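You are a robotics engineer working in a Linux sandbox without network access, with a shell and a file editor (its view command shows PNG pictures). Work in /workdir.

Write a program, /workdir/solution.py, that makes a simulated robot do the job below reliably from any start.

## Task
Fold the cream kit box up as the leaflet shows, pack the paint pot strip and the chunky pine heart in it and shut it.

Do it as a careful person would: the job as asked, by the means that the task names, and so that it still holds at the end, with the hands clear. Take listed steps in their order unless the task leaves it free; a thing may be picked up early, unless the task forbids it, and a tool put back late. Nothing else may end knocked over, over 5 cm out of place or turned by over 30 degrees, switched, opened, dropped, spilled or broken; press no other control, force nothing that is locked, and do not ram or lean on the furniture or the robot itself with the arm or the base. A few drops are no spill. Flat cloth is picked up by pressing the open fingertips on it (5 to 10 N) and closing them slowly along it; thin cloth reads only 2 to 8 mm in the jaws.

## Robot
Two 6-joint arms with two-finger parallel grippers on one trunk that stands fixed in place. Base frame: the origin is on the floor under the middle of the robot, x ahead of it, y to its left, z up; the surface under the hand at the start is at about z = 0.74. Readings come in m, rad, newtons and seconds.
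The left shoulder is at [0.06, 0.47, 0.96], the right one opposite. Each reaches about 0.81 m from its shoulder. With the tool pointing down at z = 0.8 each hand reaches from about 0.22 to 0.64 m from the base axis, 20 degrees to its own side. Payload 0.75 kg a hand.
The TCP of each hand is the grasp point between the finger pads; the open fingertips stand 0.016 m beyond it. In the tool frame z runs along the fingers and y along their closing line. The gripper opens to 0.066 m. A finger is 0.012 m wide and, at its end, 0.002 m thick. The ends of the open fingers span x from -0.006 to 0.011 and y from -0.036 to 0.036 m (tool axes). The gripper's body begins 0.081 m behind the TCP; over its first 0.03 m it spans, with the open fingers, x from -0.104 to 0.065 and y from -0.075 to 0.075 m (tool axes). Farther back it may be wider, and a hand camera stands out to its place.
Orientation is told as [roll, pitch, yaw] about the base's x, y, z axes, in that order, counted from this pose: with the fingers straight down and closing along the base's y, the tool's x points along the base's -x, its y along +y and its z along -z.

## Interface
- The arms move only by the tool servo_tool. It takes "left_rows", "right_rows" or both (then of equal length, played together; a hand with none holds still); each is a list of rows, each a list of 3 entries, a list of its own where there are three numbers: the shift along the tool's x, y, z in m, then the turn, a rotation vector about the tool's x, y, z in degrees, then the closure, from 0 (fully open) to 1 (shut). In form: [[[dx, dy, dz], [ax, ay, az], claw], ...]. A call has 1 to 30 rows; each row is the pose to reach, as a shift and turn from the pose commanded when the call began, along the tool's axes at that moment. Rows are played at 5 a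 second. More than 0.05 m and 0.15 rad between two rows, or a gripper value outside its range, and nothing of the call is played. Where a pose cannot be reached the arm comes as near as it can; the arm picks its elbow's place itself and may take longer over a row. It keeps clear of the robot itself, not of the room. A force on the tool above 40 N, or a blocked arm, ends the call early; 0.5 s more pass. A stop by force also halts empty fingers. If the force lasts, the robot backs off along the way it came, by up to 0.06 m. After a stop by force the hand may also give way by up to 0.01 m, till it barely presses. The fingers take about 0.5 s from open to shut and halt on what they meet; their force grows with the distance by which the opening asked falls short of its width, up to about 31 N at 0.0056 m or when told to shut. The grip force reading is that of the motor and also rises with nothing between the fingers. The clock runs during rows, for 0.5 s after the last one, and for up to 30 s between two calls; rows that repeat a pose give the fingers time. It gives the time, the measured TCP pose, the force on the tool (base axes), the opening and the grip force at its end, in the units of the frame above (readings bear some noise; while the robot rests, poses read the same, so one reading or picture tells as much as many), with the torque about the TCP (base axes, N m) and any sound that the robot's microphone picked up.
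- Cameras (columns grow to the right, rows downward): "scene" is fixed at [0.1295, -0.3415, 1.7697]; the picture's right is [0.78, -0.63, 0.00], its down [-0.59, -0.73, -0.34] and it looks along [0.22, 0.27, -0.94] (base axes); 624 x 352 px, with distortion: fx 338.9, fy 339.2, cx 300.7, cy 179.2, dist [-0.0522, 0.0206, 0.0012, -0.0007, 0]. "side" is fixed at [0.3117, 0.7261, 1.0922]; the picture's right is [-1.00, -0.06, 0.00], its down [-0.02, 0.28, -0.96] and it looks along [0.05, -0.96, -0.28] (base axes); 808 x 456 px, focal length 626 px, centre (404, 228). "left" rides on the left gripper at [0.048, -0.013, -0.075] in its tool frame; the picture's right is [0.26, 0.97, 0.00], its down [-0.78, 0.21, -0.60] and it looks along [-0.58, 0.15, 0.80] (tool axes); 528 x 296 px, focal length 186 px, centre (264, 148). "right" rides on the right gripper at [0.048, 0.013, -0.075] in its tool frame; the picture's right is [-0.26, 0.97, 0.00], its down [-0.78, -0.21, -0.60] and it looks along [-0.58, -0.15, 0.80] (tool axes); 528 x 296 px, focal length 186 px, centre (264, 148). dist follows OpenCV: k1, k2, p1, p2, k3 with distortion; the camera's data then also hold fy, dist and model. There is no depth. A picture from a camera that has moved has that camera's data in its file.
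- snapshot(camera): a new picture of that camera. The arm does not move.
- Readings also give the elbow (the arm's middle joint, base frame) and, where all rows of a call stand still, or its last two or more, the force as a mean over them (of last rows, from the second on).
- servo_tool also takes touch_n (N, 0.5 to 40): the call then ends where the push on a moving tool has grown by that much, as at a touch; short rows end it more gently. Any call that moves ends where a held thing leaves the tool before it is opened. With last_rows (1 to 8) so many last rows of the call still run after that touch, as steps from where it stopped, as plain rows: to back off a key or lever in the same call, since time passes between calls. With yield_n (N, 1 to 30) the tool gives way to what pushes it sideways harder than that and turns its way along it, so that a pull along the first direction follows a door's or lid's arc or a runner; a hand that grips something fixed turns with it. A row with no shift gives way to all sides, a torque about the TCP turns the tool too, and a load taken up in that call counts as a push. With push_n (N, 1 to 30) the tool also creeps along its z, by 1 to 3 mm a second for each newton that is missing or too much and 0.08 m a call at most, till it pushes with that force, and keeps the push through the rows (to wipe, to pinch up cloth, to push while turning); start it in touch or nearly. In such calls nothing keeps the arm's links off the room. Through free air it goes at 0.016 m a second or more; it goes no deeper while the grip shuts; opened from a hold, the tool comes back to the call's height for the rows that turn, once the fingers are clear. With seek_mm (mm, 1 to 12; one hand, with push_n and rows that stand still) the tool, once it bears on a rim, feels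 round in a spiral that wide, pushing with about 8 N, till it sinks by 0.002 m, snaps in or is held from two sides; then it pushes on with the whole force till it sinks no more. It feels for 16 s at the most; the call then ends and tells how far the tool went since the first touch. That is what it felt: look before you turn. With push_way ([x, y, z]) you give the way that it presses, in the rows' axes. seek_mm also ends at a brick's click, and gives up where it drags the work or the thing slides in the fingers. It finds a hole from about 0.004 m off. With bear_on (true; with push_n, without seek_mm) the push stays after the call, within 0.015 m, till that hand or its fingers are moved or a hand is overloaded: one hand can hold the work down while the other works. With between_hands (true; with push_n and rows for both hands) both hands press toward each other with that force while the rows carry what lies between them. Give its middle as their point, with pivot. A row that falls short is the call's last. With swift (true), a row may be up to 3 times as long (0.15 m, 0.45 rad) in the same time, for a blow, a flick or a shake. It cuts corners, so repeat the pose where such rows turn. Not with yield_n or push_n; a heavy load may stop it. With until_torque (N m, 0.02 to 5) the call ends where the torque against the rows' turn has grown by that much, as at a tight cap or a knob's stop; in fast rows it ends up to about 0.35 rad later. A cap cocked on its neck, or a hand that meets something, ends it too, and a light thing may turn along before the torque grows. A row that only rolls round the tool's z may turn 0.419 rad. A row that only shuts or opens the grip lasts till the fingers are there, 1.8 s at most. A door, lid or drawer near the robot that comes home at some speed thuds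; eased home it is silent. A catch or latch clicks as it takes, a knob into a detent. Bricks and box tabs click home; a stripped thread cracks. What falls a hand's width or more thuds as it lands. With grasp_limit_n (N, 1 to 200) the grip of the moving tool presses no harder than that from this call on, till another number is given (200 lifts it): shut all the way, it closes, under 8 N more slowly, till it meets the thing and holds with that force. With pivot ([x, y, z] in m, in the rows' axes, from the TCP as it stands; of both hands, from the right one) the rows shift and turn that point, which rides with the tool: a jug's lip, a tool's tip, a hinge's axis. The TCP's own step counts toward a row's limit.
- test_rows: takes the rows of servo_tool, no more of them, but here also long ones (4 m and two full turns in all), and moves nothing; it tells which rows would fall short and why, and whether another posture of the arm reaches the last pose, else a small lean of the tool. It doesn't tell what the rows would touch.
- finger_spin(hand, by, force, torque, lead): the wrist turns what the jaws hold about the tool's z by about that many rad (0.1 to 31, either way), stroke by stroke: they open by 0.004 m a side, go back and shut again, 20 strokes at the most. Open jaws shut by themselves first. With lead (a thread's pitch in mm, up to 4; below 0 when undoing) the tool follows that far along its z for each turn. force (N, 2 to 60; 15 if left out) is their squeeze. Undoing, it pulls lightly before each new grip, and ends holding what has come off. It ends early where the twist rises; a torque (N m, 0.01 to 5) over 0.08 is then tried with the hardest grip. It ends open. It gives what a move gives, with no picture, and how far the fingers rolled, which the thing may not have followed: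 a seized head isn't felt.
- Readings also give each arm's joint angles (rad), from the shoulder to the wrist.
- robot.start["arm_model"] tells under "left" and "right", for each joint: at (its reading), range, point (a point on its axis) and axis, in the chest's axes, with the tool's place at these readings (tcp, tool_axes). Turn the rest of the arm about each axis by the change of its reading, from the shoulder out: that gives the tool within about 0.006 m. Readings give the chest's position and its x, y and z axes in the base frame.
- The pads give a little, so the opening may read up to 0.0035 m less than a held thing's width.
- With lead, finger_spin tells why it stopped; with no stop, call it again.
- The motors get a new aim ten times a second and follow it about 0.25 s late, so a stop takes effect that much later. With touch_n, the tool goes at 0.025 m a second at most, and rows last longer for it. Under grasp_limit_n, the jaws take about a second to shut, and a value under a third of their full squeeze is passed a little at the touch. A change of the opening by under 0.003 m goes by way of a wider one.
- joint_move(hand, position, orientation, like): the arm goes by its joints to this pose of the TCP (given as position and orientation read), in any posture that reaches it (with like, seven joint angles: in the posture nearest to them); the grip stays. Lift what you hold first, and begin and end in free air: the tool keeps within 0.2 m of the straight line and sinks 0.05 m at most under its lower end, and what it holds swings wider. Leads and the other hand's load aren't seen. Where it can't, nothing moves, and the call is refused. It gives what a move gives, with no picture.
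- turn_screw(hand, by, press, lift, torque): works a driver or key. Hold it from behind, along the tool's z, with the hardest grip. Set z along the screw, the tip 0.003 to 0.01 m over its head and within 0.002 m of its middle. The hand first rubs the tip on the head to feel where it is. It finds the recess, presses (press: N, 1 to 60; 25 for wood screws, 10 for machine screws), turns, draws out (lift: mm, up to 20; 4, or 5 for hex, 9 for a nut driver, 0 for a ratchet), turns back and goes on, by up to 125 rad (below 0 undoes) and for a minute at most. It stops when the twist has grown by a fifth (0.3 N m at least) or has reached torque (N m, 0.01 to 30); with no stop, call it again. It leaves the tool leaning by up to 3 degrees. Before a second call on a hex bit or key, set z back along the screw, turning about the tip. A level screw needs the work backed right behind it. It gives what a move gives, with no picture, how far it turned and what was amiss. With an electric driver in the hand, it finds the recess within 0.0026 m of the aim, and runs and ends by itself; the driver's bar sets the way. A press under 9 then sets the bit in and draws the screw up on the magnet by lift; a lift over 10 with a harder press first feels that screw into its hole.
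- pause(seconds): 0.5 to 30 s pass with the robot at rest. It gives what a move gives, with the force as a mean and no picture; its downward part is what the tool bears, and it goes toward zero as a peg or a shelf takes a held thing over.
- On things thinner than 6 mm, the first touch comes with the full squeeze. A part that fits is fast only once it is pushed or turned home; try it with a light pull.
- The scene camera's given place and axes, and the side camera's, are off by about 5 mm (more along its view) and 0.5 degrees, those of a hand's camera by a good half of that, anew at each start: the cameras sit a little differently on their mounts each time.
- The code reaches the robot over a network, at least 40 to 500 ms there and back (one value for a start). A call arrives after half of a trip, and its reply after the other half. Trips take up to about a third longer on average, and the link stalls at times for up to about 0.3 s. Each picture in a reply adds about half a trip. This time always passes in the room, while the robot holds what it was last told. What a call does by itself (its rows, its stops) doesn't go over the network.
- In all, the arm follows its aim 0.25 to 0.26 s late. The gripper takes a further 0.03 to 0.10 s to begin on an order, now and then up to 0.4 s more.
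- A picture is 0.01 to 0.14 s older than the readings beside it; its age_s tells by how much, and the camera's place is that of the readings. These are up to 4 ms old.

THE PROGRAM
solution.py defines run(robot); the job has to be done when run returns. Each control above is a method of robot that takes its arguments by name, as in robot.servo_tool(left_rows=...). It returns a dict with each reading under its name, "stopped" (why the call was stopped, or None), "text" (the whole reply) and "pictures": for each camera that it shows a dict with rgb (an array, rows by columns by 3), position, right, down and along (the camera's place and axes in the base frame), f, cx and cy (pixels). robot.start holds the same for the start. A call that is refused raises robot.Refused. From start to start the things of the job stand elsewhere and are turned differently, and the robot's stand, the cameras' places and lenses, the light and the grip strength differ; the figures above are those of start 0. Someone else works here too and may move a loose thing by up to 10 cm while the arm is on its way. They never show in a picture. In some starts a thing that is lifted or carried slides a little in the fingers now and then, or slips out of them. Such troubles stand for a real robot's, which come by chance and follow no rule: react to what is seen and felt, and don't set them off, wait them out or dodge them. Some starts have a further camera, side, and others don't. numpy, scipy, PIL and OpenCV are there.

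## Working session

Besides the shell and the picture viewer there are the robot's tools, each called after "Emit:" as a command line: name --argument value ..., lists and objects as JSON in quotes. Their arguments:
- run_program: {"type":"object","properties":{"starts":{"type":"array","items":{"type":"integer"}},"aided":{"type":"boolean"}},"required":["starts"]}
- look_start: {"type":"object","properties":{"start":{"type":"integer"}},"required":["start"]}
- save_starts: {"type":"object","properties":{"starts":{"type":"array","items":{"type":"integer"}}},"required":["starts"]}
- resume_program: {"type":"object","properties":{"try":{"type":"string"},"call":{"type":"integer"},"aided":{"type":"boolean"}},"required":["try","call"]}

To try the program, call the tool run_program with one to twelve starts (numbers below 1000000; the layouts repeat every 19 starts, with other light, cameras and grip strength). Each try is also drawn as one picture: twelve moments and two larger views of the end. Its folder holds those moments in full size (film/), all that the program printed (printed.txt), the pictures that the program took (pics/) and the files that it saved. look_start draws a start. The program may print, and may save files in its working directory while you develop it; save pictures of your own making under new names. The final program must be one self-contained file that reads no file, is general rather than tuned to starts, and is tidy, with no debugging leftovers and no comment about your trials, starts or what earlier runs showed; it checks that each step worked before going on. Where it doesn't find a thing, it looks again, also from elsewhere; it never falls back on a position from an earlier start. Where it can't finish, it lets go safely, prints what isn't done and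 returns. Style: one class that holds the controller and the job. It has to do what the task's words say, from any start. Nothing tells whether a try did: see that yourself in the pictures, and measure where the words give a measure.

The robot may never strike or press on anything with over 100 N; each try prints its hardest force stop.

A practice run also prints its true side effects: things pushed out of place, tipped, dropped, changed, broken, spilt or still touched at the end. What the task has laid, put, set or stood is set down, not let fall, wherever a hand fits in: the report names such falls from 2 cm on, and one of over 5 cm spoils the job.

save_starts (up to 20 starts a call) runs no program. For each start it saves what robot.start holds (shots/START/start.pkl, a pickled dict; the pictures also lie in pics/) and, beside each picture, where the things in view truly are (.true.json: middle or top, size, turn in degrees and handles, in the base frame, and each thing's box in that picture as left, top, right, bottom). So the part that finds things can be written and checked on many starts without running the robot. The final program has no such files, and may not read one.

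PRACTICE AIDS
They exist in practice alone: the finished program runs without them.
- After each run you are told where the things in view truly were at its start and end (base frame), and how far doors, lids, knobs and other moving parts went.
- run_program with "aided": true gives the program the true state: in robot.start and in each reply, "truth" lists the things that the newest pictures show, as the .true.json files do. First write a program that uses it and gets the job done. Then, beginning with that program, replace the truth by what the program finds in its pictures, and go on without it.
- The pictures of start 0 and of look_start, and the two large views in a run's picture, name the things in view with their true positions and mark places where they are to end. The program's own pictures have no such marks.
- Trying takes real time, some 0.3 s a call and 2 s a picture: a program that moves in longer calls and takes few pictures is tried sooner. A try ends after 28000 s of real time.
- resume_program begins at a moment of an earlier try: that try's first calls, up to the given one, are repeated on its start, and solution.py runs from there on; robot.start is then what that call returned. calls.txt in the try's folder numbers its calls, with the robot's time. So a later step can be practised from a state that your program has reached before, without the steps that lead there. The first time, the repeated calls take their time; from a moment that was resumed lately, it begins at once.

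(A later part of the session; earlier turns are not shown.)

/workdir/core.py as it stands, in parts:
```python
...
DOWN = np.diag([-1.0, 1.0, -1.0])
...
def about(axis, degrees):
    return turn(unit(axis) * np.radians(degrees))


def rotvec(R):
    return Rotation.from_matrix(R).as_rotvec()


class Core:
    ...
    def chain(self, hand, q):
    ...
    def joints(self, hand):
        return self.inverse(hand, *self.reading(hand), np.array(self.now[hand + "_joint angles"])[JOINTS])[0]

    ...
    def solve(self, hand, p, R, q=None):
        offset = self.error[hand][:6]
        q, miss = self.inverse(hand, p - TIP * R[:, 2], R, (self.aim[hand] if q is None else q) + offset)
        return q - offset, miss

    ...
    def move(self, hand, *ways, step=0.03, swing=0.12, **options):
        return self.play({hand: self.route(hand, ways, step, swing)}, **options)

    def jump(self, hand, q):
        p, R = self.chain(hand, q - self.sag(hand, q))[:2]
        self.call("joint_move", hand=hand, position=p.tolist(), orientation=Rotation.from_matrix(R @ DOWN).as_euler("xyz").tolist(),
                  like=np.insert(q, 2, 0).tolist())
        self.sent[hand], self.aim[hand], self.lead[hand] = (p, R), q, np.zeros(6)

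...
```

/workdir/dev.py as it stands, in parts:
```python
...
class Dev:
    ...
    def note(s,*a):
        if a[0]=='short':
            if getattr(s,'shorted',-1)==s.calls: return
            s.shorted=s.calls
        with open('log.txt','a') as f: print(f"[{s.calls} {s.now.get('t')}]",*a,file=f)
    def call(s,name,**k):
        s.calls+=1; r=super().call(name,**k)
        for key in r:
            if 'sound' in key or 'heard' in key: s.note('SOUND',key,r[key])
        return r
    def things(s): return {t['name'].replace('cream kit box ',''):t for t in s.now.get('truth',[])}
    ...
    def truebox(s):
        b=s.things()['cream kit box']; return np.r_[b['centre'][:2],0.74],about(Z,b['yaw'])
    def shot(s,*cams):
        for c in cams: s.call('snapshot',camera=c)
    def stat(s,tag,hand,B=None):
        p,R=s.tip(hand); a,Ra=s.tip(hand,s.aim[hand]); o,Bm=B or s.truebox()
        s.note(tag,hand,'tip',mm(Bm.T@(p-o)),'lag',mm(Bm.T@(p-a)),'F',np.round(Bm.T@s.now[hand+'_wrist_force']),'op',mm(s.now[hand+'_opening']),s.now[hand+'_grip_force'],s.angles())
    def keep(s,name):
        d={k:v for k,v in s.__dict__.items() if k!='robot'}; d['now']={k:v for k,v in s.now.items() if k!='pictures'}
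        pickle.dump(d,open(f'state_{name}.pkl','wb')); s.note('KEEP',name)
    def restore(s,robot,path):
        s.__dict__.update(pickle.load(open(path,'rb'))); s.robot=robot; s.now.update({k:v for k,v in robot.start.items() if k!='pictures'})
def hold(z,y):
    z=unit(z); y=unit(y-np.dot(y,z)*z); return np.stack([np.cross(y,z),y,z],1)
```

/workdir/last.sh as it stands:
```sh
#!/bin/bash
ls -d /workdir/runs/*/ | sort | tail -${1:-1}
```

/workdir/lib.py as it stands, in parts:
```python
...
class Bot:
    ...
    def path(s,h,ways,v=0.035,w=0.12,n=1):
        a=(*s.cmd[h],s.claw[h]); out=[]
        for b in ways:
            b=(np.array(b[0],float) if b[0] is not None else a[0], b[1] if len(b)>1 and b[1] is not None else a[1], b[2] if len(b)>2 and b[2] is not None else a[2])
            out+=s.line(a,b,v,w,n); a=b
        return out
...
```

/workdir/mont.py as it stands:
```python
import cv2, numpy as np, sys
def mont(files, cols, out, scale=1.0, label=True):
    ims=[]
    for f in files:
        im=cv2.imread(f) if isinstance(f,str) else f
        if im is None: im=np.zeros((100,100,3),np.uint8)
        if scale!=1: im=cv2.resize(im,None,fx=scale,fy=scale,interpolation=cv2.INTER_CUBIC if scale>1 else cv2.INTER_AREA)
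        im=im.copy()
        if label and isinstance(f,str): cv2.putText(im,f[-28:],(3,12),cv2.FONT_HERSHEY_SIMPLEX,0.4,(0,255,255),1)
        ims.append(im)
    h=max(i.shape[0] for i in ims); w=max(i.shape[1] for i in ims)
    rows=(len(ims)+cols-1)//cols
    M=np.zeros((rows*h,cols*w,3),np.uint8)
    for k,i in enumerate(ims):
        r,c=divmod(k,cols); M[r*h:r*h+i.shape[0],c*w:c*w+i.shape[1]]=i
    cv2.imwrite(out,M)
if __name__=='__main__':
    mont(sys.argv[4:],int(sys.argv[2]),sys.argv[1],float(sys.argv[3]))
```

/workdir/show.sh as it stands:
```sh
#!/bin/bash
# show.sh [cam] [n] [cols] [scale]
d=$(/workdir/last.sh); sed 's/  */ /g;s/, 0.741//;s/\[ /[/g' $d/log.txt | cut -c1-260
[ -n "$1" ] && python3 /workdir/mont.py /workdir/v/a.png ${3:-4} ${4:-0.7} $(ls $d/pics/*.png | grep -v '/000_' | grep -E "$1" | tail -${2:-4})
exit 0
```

```bash
cd /workdir; ./show.sh . 10 5
```

```text
[5 6.4] down right tip [-0.5 41.1 1.9] lag [-0.5 1.1 6.9] F [4. 4. 15.] op 65.8 0.1 box=[0.382, -0.011] -172.0
[6 9.4] dragged right tip [5.7 73.4 2.2] lag [-3.7 -7.7 7.2] F [-4. -4. 5.] op 65.6 0.1 box=[0.357, -0.129] -173.0
[8 12.2] up right tip [5. 76.3 95.8] lag [-1.7 -0.1 0.8] F [-0. -1. -3.] op 66.0 0.1 box=[0.355, -0.134] -173.0
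[8 12.2] KEEP a
[8 12.2] ---
[10 18.2] down right tip [101.3 3.2 1.4] lag [2.2 2.3 9. ] F [10. 12. 31.] op 65.0 0.0 box=[0.356, -0.133] -173.0
[11 23.9] shut right tip [96.5 3.5 1.2] lag [-2.8 1.6 8.8] F [7. 8. 29.] op 56.5 7.4 box=[0.356, -0.132] -173.0
[12 28.4] -35 right tip [83.3 4.8 8.5] lag [-3. -0.2 -0.4] F [1. 0. 1.] op 13.6 0.0 Rs=10 box=[0.354, -0.129] -173.0
[14 30.4] free right tip [104.2 11.3 76.7] lag [0.5 1.5 -2.2] F [-0. -1. -3.] op 65.6 0.0 Rs=8 box=[0.371, -0.124] -174.0
[15 30.4] ---
[17 35.0] down right tip [100.3 2.1 1.2] lag [-0. -0.7 8.8] F [8. 9. 28.] op 64.9 0.1 Rs=8 box=[0.373, -0.121] -174.0
[18 40.8] shut right tip [96.1 1.9 0.8] lag [-4.2 -0.9 8.4] F [6. 7. 30.] op 56.9 7.7 Rs=8 box=[0.373, -0.121] -174.0
[19 43.9] -35 right tip [90.6 1.2 18.1] lag [0.3 -2.4 9.1] F [7. 5. 18.] op 53.0 5.4 Rs=49 box=[0.374, -0.12] -174.0
[21 45.9] free right tip [93.7 8.5 77.4] lag [-0.6 2.6 -1.6] F [-0. 1. -3.] op 66.0 0.1 Rs=21 box=[0.378, -0.119] -175.0
[22 45.9] ---
[24 50.5] down right tip [104.9 2. 1.2] lag [0.8 1. 8.7] F [10. 10. 30.] op 64.8 0.0 Rs=21 box=[0.378, -0.118] -175.0
[25 63.0] shut right tip [97. 2.4 1.2] lag [-8.2 -0.5 8.8] F [1. 5. 25.] op 47.2 8.3 Rs=21 box=[0.379, -0.116] -175.0
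[26 65.9] -30 right tip [92.9 0.7 14.1] lag [0.3 -2.2 8.8] F [8. 7. 21.] op 45.0 6.0 Rs=54 box=[0.379, -0.116] -175.0
[28 67.9] free right tip [99.1 5.3 73.4] lag [-0.6 1.1 -1.9] F [-0. -0. -3.] op 65.9 0.2 Rs=25 box=[0.386, -0.114] -175.0
[29 67.9] ---
[31 72.3] down right tip [107.4 1.7 1.5] lag [0.2 -0.2 9.1] F [7. 8. 26.] op 65.0 0.1 Rs=21 box=[0.387, -0.112] -175.0
[32 84.3] shut right tip [98.2 3.1 1.4] lag [-8.2 -0.9 9. ] F [1. 3. 22.] op 46.0 8.7 Rs=19 box=[0.386, -0.11] -175.0
[33 86.3] -25 right tip [95.4 1.1 12.2] lag [-1. -3. 9.] F [6. 5. 20.] op 45.9 8.0 Rs=46 box=[0.388, -0.108] -174.0
[35 88.2] free right tip [102.6 7.7 70.4] lag [-0. 1.3 -2.7] F [-0. -1. -3.] op 66.0 0.1 Rs=25 box=[0.394, -0.105] -174.0
[36 88.2] ---
[38 92.5] down right tip [106.7 0.2 1.1] lag [0.7 0.2 8.7] F [9. 10. 26.] op 65.0 0.1 Rs=23 box=[0.394, -0.105] -174.0
[39 95.2] shut right tip [97.2 0.1 1.4] lag [-8.8 0.1 9. ] F [1. 5. 20.] op 45.3 8.8 Rs=23 box=[0.394, -0.105] -174.0
[40 98.3] -35 right tip [91.9 1.8 15.5] lag [-0.7 -1.7 8.9] F [7. 6. 18.] op 43.5 8.3 Rs=61 box=[0.395, -0.103] -175.0
[42 99.7] stopped stopped in row 2 (right hand): the force on the tool passed its limit at 40 N (the readings are from after the stop); the commanded pose is now the measured one
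[42 99.7] free right tip [99.5 0.8 21.7] lag [0. 0. 0.] F [-0. 0. -0.] op 60.0 0.0 Rs=29 box=[0.399, -0.101] -175.0
[44 120.9] later right tip [99. 0.6 21. ] lag [-0.6 -0.2 -0.7] F [1. 0. 1.] op 60.4 0.0 Rs=29 box=[0.399, -0.101] -175.0
```

View /workdir/v/a.png

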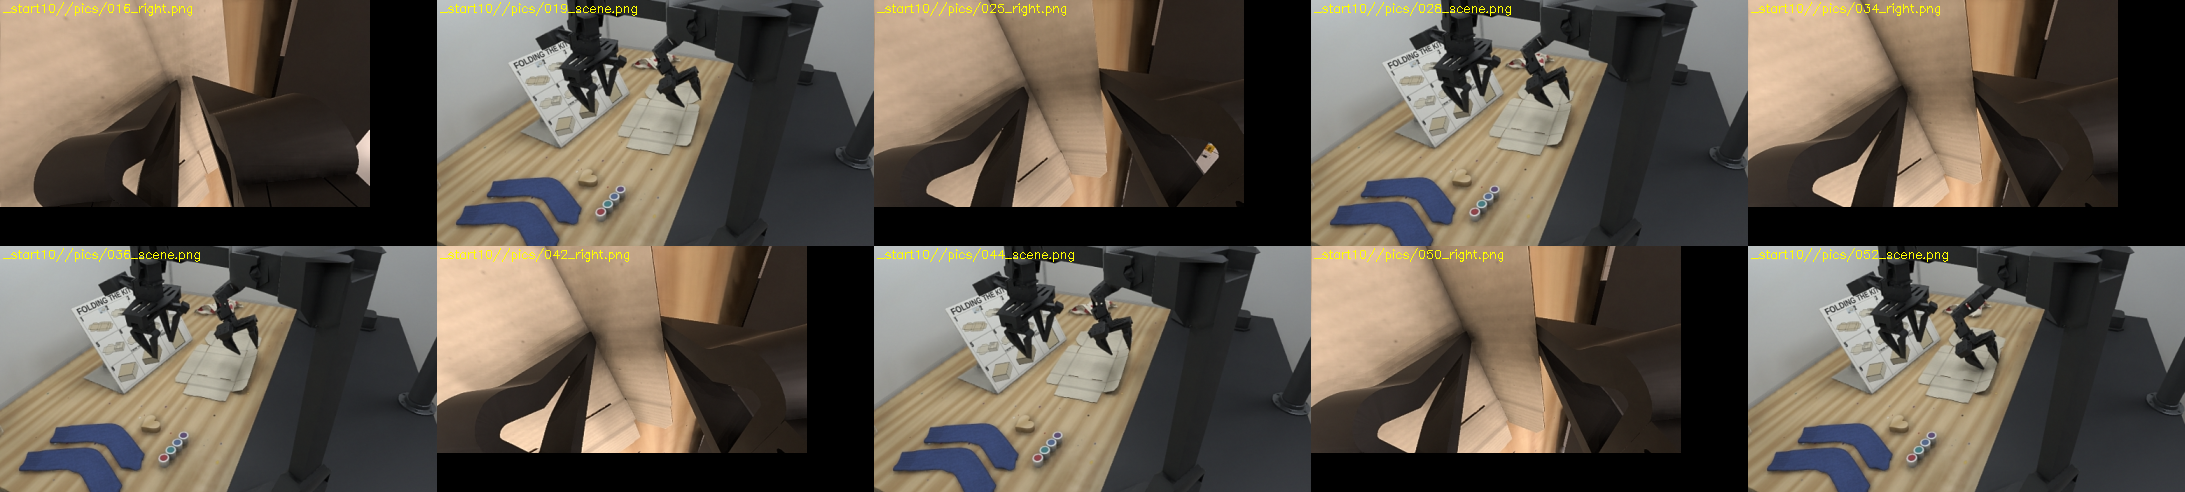

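```bash
cd /workdir; cat > solution.py <<'E'
import sys; sys.path.insert(0,'/workdir')
from dev import *
class J(Dev,Core): pass
def run(robot):
    j=J.__new__(J); j.restore(robot,'/workdir/runs/009_start10/state_a.pkl'); j.calls=28
    h='right'; j.jump(h,j.joints(h)); j.shot('scene')
    o,B=j.truebox(); W=lambda *p:o+B@np.array(p)/1000
    R=about(B[:,0],-12)@about(B[:,1],20)@hold(-Z,B[:,0])
    j.move(h,(W(135,55,80),R,1),grasp_limit_n=200)
    RL=about(B[:,0],45)@hold(-Z,B[:,0])
    j.move('left',(W(-25,-70,100),RL,0),(W(-25,-70,10),)); j.move('left',(W(-25,-70,-5),),step=0.005); j.stat('hold','left')
    o,B=j.truebox()
    arc=lambda a,r=44:(W(76+r*np.cos(np.radians(a)),55,1+r*np.sin(np.radians(a))),)
    now=25
    for a,wait in((70,0),(90,0),(90,20),(120,0),(145,0),(170,0),(170,20)):
        s=max(now-22,6)
        j.move(h,arc(s,66),*[arc(t,46 if t<80 else 40) for t in np.linspace(s,a-5,int((a-s)/12)+2)],step=0.008); j.stat(a,h)
        if wait: j.call('pause',seconds=wait); j.stat('held',h)
        if a in(90,170) and not wait: j.shot(h,'scene')
        j.move(h,*[arc(t,40) for t in np.linspace(a-5,max(a-70,30),5)],arc(max(a-70,30),72),step=0.012); j.stat('free',h); now=j.things()['right side']['now']
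        if a==170: j.call('pause',seconds=30); j.stat('later',h)
    j.keep('b')
E
```

```text
(no output)
```

Emit:
resume_program --try "runs/009_start10" --call 28 --aided true

```text
start 10: the program ran to its end; ended at 204 s after 29 calls; force stops 0; side effects: kit box is still touched; picture: runs/010_start10/film.png
truly, at the start (base frame, m): cream kit box middle [0.382, -0.011, 0.741], turned -172.0 degrees; paint pot strip middle [0.355, 0.302, 0.752], turned -99.0 degrees; cream kit box inside top [0.382, -0.012, 0.742], turned -172.0 degrees; chunky pine heart middle [0.459, 0.251, 0.75], turned 147.0 degrees; cream kit box right side middle [0.28, -0.025, 0.741], turned to -0.0 degrees (shut 90.0, open 0.0); cream kit box back wall middle [0.396, -0.117, 0.741], turned to -0.0 degrees (shut 90.0, open 0.0); cream kit box right back ear middle [0.295, -0.13, 0.741], turned to 0.0 degrees (shut 90.0, open 0.0); cream kit box front wall middle [0.367, 0.095, 0.741], turned to -0.0 degrees (shut 90.0, open 0.0); cream kit box inner wall middle [0.359, 0.152, 0.741], turned to -0.0 degrees (shut 90.0, open 0.0); cream kit box right front ear middle [0.266, 0.081, 0.741], turned to -0.0 degrees (shut 90.0, open 0.0); cream kit box left side middle [0.484, 0.003, 0.741], turned to -0.0 degrees (shut 90.0, open 0.0); cream kit box wall top middle [0.363, 0.124, 0.741], turned to -0.0 degrees (shut 90.0, open 0.0); cream kit box left back ear middle [0.498, -0.102, 0.741], turned to 0.0 degrees (shut 90.0, open 0.0); cream kit box left front ear middle [0.469, 0.109, 0.741], turned to -0.0 degrees (shut 90.0, open 0.0); cream kit box lid middle [0.41, -0.218, 0.741], turned to 0.0 degrees (shut 90.0, open 0.0); blue sock middle [0.549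, 0.345, 0.744], its own corners (two of the hem, then the upper outer ends) [[0.408, 0.382, 0.745], [0.541, 0.279, 0.745], [0.701, 0.352, 0.746], [0.674, 0.402, 0.747]], the middle of its top edge [0.521, 0.35, 0.741], 100% lying open
truly, at the end (base frame, m): cream kit box middle [0.389, -0.118, 0.741], turned -175.0 degrees; paint pot strip middle [0.355, 0.302, 0.752], turned -99.0 degrees; cream kit box inside top [0.389, -0.12, 0.743], turned -175.0 degrees; chunky pine heart middle [0.459, 0.251, 0.75], turned 147.0 degrees; cream kit box front wall middle [0.38, -0.012, 0.741], turned to 0.5 degrees (shut 90.0, open 0.0); cream kit box wall top middle [0.377, 0.017, 0.742], turned to -0.1 degrees (shut 90.0, open 0.0); cream kit box left front ear middle [0.482, -0.003, 0.742], turned to 0.3 degrees (shut 90.0, open 0.0); cream kit box inner wall middle [0.375, 0.046, 0.742], turned to -0.1 degrees (shut 90.0, open 0.0); cream kit box left side middle [0.492, -0.109, 0.741], turned to 0.3 degrees (shut 90.0, open 0.0); cream kit box right front ear middle [0.28, -0.021, 0.752], turned to -0.1 degrees (shut 90.0, open 0.0); cream kit box right back ear middle [0.299, -0.233, 0.752], turned to 0.1 degrees (shut 90.0, open 0.0); cream kit box right side middle [0.289, -0.127, 0.752], turned to 24.5 degrees (shut 90.0, open 0.0); cream kit box back wall middle [0.399, -0.225, 0.741], turned to -0.1 degrees (shut 90.0, open 0.0); cream kit box left back ear middle [0.501, -0.215, 0.742], turned to 0.3 degrees (shut 90.0, open 0.0); cream kit box right lid wing middle [0.316, -0.339, 0.741], turned to 0.2 degrees (shut 90.0, open 0.0); cream kit box lid middle [0.408, -0.327, 0.741], turned to 0.0 degrees (shut 90.0, open 0.0)
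truly, parts that move: cream kit box right side turns from 90 (shut) to 0 (open) degrees: -0 at the start, -0 to 54.1 on the way, 24.5 at the end; cream kit box back wall turns from 90 (shut) to 0 (open) degrees: -0 at the start, -0.1 to 0.3 on the way, -0.1 at the end; cream kit box right back ear turns from 90 (shut) to 0 (open) degrees: 0 at the start, 0 to 0.1 on the way, 0.1 at the end; cream kit box front wall turns from 90 (shut) to 0 (open) degrees: -0 at the start, -0 to 0.6 on the way, 0.5 at the end; cream kit box inner wall turns from 90 (shut) to 0 (open) degrees: -0 at the start, -0.1 to -0 on the way, -0.1 at the end; cream kit box right front ear turns from 90 (shut) to 0 (open) degrees: -0 at the start, -0.1 to -0 on the way, -0.1 at the end; cream kit box left side turns from 90 (shut) to 0 (open) degrees: -0 at the start, -0 to 0.3 on the way, 0.3 at the end; cream kit box wall top turns from 90 (shut) to 0 (open) degrees: -0 at the start, -0.1 to -0 on the way, -0.1 at the end
```

```bash
cd /workdir; ./show.sh . 4 4 0.8
```

```text
[33 77.5] hold left tip [-24.6 -69.5 3.1] lag [-2.2 4.8 8.1] F [2. -5. 9.] op 65.6 0.1 Rs=25 box=[0.389, -0.118] -175.0
[34 79.6] 70 right tip [141.8 54.9 40.5] lag [46.4 -0.1 -2.2] F [-1. -0. 2.] op 0.1 25.8 Rs=25 box=[0.389, -0.118] -175.0
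[35 80.5] free right tip [142. 55.1 40.3] lag [3.7 0.1 3.3] F [-0. -1. 1.] op 0.1 25.5 Rs=25 box=[0.389, -0.118] -175.0
[36 81.7] 90 right tip [142.1 55.3 40.1] lag [62.7 0.3 -0.8] F [0. 0. 1.] op 0.1 25.9 Rs=25 box=[0.389, -0.118] -175.0
[39 84.0] free right tip [158.2 59.6 36.7] lag [19.9 4.6 -0.3] F [-3. -2. 1.] op 0.1 25.6 Rs=25 box=[0.389, -0.118] -175.0
[40 85.0] 90 right tip [159.3 59.6 36.6] lag [79.8 4.6 -4.3] F [-2. -0. -0.] op 0.1 26.2 Rs=25 box=[0.389, -0.118] -175.0
[41 105.8] held right tip [160.2 60.1 36.8] lag [80.7 5.1 -4.1] F [-2. -0. 0.] op 0.1 26.3 Rs=25 box=[0.389, -0.118] -175.0
[42 107.2] free right tip [171.6 60.6 39. ] lag [33.2 5.6 2. ] F [-5. -3. -3.] op 0.1 26.0 Rs=25 box=[0.389, -0.118] -175.0
[43 108.2] 120 right tip [171.4 60.6 39.1] lag [112.4 5.6 1.9] F [-2. -1. 2.] op 0.1 25.6 Rs=25 box=[0.389, -0.118] -175.0
[44 109.4] free right tip [171.6 60.6 39.1] lag [49.3 5.6 -17. ] F [-4. -2. 0.] op 0.1 25.5 Rs=25 box=[0.389, -0.118] -175.0
[45 110.4] 145 right tip [171.6 60.6 39.1] lag [126.2 5.6 12.4] F [-5. -3. 0.] op 0.1 25.5 Rs=25 box=[0.389, -0.118] -175.0
[46 111.6] free right tip [171.6 60.7 39.1] lag [77. 5.7 -31.4] F [-5. -3. 1.] op 0.1 26.1 Rs=25 box=[0.389, -0.118] -175.0
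[48 113.6] 170 right tip [171.5 60.6 39.2] lag [134.1 5.6 27.9] F [-0. 0. 2.] op 0.1 26.0 Rs=25 box=[0.389, -0.118] -175.0
[51 116.2] free right tip [189.7 61.8 67. ] lag [126.2 6.8 -4.9] F [-5. -2. -2.] op 0.1 25.6 Rs=25 box=[0.389, -0.118] -175.0
[52 147.0] later right tip [191. 62.4 68. ] lag [127.5 7.4 -3.9] F [-4. -1. 0.] op 0.1 25.4 Rs=25 box=[0.389, -0.118] -175.0
[54 150.2] 170 right tip [154.8 63.7 38.8] lag [117.4 8.7 27.5] F [1. 2. 2.] op 0.1 26.0 Rs=25 box=[0.389, -0.118] -175.0
[55 171.0] held right tip [153.7 61.9 38.9] lag [116.4 6.9 27.6] F [1. 1. 1.] op 0.1 25.8 Rs=25 box=[0.389, -0.118] -175.0
[56 173.4] free right tip [180.4 62.2 104.5] lag [116.9 7.2 32.6] F [-0. 0. -3.] op 0.1 25.8 Rs=25 box=[0.389, -0.118] -175.0
[57 204.2] later right tip [178.5 59.9 108.4] lag [115.1 4.9 36.5] F [1. 0. -1.] op 0.1 25.5 Rs=24 box=[0.389, -0.118] -175.0
[57 204.2] KEEP b
```

View /workdir/v/a.png

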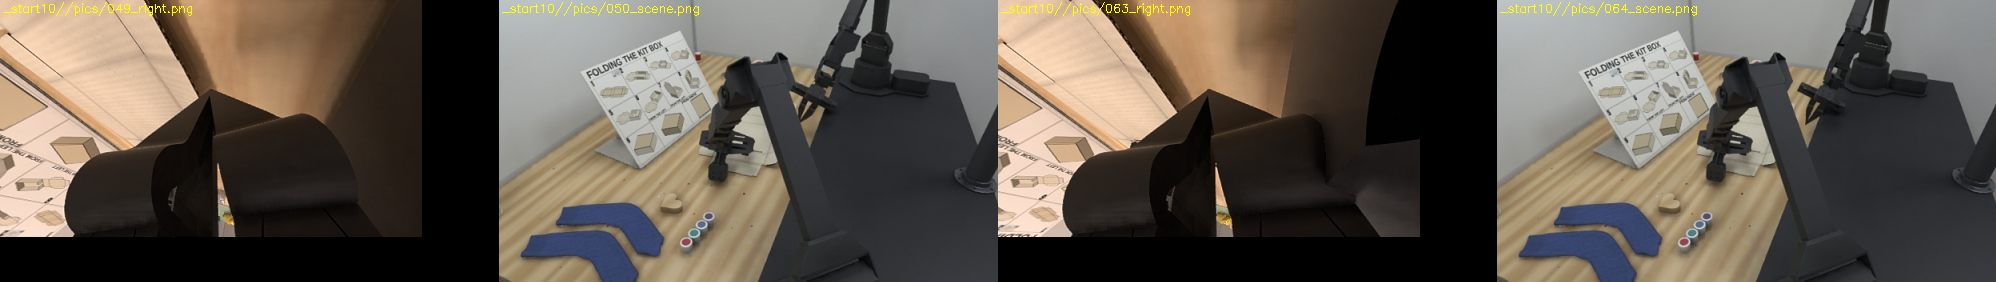

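```bash
cd /workdir; python3 - <<'E'
s=open('dev.py').read()
s=s.replace("""            if 'sound' in key or 'heard' in key: s.note('SOUND',key,r[key])""","""            if not key.startswith(('left_','right_','chest','left joints','right joints')) and key not in('t','text','stopped','truth','pictures','taken','stops so far'): s.note('REPLY',key,r[key])""")
open('dev.py','w').write(s)
s=open('solution.py').read()
s=s.replace("about(B[:,1],20)","about(B[:,1],8)").replace("    now=25\n","""    now=25
    for x in(0.15,0.17,0.19,0.21,0.23,0.25):
      for yaw in(0,90):
        q,_=j.solve(h,np.array([x,-0.2,0.742]),about(Z,yaw)@DOWN); p,Rq=j.chain(h,q)[:2]; p0,R0=j.sent[h]
        r=robot.test_rows(right_rows=[[(R0.T@(p+0.15*Z-p0)).tolist(),np.degrees(rotvec(R0.T@Rq)).tolist(),0],[(R0.T@(p-p0)).tolist(),np.degrees(rotvec(R0.T@Rq)).tolist(),0]]); j.calls+=1
        j.note(x,yaw,r['text'])
""").replace("    j.keep('b')","        if j.now['right_position'][0]<0.245: j.note(j.now['text']); break\n    j.keep('b')")
open('solution.py','w').write(s)
E
```

```text
(no output)
```

Emit:
resume_program --try "runs/009_start10" --call 28 --aided true

```text
start 10: the program ran to its end; ended at 88 s after 23 calls; force stops 0; side effects: kit box is still touched; picture: runs/011_start10/film.png
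truly, at the start (base frame, m): cream kit box middle [0.382, -0.011, 0.741], turned -172.0 degrees; paint pot strip middle [0.355, 0.302, 0.752], turned -99.0 degrees; cream kit box inside top [0.382, -0.012, 0.742], turned -172.0 degrees; chunky pine heart middle [0.459, 0.251, 0.75], turned 147.0 degrees; cream kit box right side middle [0.28, -0.025, 0.741], turned to -0.0 degrees (shut 90.0, open 0.0); cream kit box back wall middle [0.396, -0.117, 0.741], turned to -0.0 degrees (shut 90.0, open 0.0); cream kit box right back ear middle [0.295, -0.13, 0.741], turned to 0.0 degrees (shut 90.0, open 0.0); cream kit box front wall middle [0.367, 0.095, 0.741], turned to -0.0 degrees (shut 90.0, open 0.0); cream kit box inner wall middle [0.359, 0.152, 0.741], turned to -0.0 degrees (shut 90.0, open 0.0); cream kit box right front ear middle [0.266, 0.081, 0.741], turned to -0.0 degrees (shut 90.0, open 0.0); cream kit box left side middle [0.484, 0.003, 0.741], turned to -0.0 degrees (shut 90.0, open 0.0); cream kit box wall top middle [0.363, 0.124, 0.741], turned to -0.0 degrees (shut 90.0, open 0.0); cream kit box left back ear middle [0.498, -0.102, 0.741], turned to 0.0 degrees (shut 90.0, open 0.0); cream kit box left front ear middle [0.469, 0.109, 0.741], turned to -0.0 degrees (shut 90.0, open 0.0); cream kit box lid middle [0.41, -0.218, 0.741], turned to 0.0 degrees (shut 90.0, open 0.0); blue sock middle [0.549, 0.345, 0.744], its own corners (two of the hem, then the upper outer ends) [[0.408, 0.382, 0.745], [0.541, 0.279, 0.745], [0.701, 0.352, 0.746], [0.674, 0.402, 0.747]], the middle of its top edge [0.521, 0.35, 0.741], 100% lying open
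truly, at the end (base frame, m): cream kit box middle [0.388, -0.118, 0.741], turned -175.0 degrees; paint pot strip middle [0.355, 0.302, 0.752], turned -99.0 degrees; cream kit box inside top [0.388, -0.119, 0.743], turned -175.0 degrees; chunky pine heart middle [0.459, 0.251, 0.75], turned 147.0 degrees; cream kit box front wall middle [0.379, -0.011, 0.741], turned to 0.5 degrees (shut 90.0, open 0.0); cream kit box wall top middle [0.377, 0.018, 0.742], turned to -0.1 degrees (shut 90.0, open 0.0); cream kit box inner wall middle [0.374, 0.047, 0.742], turned to -0.1 degrees (shut 90.0, open 0.0); cream kit box left front ear middle [0.481, -0.003, 0.742], turned to 0.3 degrees (shut 90.0, open 0.0); cream kit box right back ear middle [0.298, -0.232, 0.752], turned to 0.1 degrees (shut 90.0, open 0.0); cream kit box right side middle [0.288, -0.126, 0.752], turned to 24.6 degrees (shut 90.0, open 0.0); cream kit box left side middle [0.491, -0.109, 0.741], turned to 0.3 degrees (shut 90.0, open 0.0); cream kit box right front ear middle [0.28, -0.02, 0.752], turned to -0.0 degrees (shut 90.0, open 0.0); cream kit box right lid wing middle [0.314, -0.338, 0.741], turned to 0.2 degrees (shut 90.0, open 0.0); cream kit box back wall middle [0.397, -0.224, 0.741], turned to 0.1 degrees (shut 90.0, open 0.0); cream kit box left back ear middle [0.499, -0.215, 0.742], turned to 0.3 degrees (shut 90.0, open 0.0); cream kit box lid middle [0.406, -0.327, 0.741], turned to -0.1 degrees (shut 90.0, open 0.0)
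truly, parts that move: cream kit box right side turns from 90 (shut) to 0 (open) degrees: -0 at the start, -0 to 24.6 on the way, 24.6 at the end; cream kit box back wall turns from 90 (shut) to 0 (open) degrees: -0 at the start, -0 to 0.2 on the way, 0.1 at the end; cream kit box right back ear turns from 90 (shut) to 0 (open) degrees: 0 at the start, 0 to 0.1 on the way, 0.1 at the end; cream kit box front wall turns from 90 (shut) to 0 (open) degrees: -0 at the start, -0 to 0.6 on the way, 0.5 at the end; cream kit box inner wall turns from 90 (shut) to 0 (open) degrees: -0 at the start, -0.1 to -0 on the way, -0.1 at the end; cream kit box right front ear turns from 90 (shut) to 0 (open) degrees: -0 at the start, -0 to -0 on the way, -0 at the end; cream kit box left side turns from 90 (shut) to 0 (open) degrees: -0 at the start, -0 to 0.3 on the way, 0.3 at the end; cream kit box wall top turns from 90 (shut) to 0 (open) degrees: -0 at the start, -0.1 to -0 on the way, -0.1 at the end
```

```bash
cd /workdir; ./show.sh . 4 4 0.8 | grep -v '^left_\|^right_\|^chest'
```

```text
[33 77.1] hold left tip [-24.2 -70.2 2.9] lag [-0.8 3.9 7.9] F [2. -3. 9.] op 65.6 0.0 Rs=25 box=[0.388, -0.118] -175.0
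[34 77.1] 0.15 0 right hand would fall short: row 2 (row 2: the arm would meet the robot's body; short by 0.093 m and 0.0 rad; no clear posture reaches the last pose from here)
[35 77.1] 0.15 90 right hand would fall short: row 2 (row 2: the arm would meet the robot's body; short by 0.095 m and 0.0 rad; no clear posture reaches the last pose from here)
[36 77.1] 0.17 0 right hand would fall short: row 2 (row 2: the arm would meet the robot's body; short by 0.093 m and 0.0 rad; no clear posture reaches the last pose from here)
[37 77.1] 0.17 90 right hand would fall short: row 2 (row 2: the arm would meet the robot's body; short by 0.096 m and 0.0 rad; no clear posture reaches the last pose from here)
[38 77.1] 0.19 0 right hand would fall short: row 2 (row 2: the arm would meet the robot's body; short by 0.073 m and 0.0 rad; no clear posture reaches the last pose from here; it does with the tool turned by [0.052, 0.524, -0.017] rad about the base axes)
[39 77.1] 0.19 90 right hand would fall short: row 2 (row 2: the arm would meet the robot's body; short by 0.07 m and 0.0 rad; no clear posture reaches the last pose from here; it does with the tool turned by [0.052, 0.524, -0.017] rad about the base axes)
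[40 77.1] 0.21 0 right hand would fall short: row 2 (row 2: the arm would meet the robot's body; short by 0.005 m and 0.0 rad; no clear posture reaches the last pose from here; it does with the tool turned by [0.017, 0.262, 0.0] rad about the base axes)
[41 77.1] 0.21 90 right hand would fall short: row 2 (row 2: the arm would meet the robot's body; short by 0.006 m and 0.0 rad; no clear posture reaches the last pose from here; it does with the tool turned by [0.017, 0.262, 0.0] rad about the base axes)
[42 77.1] 0.23 0 right hand would fall short: row 2 (row 2: the arm would meet the robot's body; short by 0.006 m and 0.0 rad; no clear posture reaches the last pose from here; it does with the tool turned by [-0.175, 0.209, 0.0] rad about the base axes)
[43 77.1] 0.23 90 right hand would fall short: row 2 (row 2: the arm would meet the robot's body; short by 0.006 m and 0.0 rad; no clear posture reaches the last pose from here; it does with the tool turned by [-0.175, 0.209, 0.0] rad about the base axes)
[44 77.1] 0.25 0 every row is in reach
[45 77.1] 0.25 90 right hand would fall short: row 2 (row 2: the arm would meet the robot's body; short by 0.004 m and 0.0 rad; no clear posture reaches the last pose from here; it does with the tool turned by [-0.175, 0.209, 0.0] rad about the base axes)
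[46 83.4] REPLY right hand out of reach, approached as far as the arm can row 9 (row 9: the arm would meet the robot's body; short by 0.008 m and 0.0 rad)
[46 83.4] 70 right tip [142.7 56.4 19.5] lag [47.3 1.4 -23.2] F [1. 0. 1.] op 0.1 25.5 Rs=25 box=[0.388, -0.118] -175.0
[47 84.4] REPLY right hand out of reach, approached as far as the arm can row 1 (row 1: the arm would meet the robot's body; short by 0.015 m and 0.017 rad)
[47 84.4] free right tip [143.2 56.8 19. ] lag [4.8 1.8 -18. ] F [1. 1. 0.] op 0.1 25.8 Rs=25 box=[0.388, -0.118] -175.0
[48 85.4] REPLY right hand out of reach, approached as far as the arm can row 1 (row 1: the arm would meet the robot's body; short by 0.017 m and 0.017 rad)
[48 85.4] 90 right tip [143.2 56.9 18.9] lag [63.7 1.9 -21.9] F [1. 1. 1.] op 0.1 26.2 Rs=25 box=[0.388, -0.118] -175.0
[51 87.8] REPLY right hand out of reach, approached as far as the arm can row 4 (row 4: the arm would meet the robot's body; short by 0.019 m and 0.035 rad)
[51 87.8] free right tip [159.1 57.8 18.9] lag [20.7 2.8 -18.1] F [-5. -2. 5.] op 0.1 25.7 Rs=25 box=[0.388, -0.118] -175.0
[51 87.8] t: 87.8
right hand out of reach, approached as far as the arm can: row 4 (row 4: the arm would meet the robot's body; short by 0.019 m and 0.035 rad)
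right joints allow a turn about the tool's z of: [0.349, 0.0]
[51 87.8] KEEP b
```

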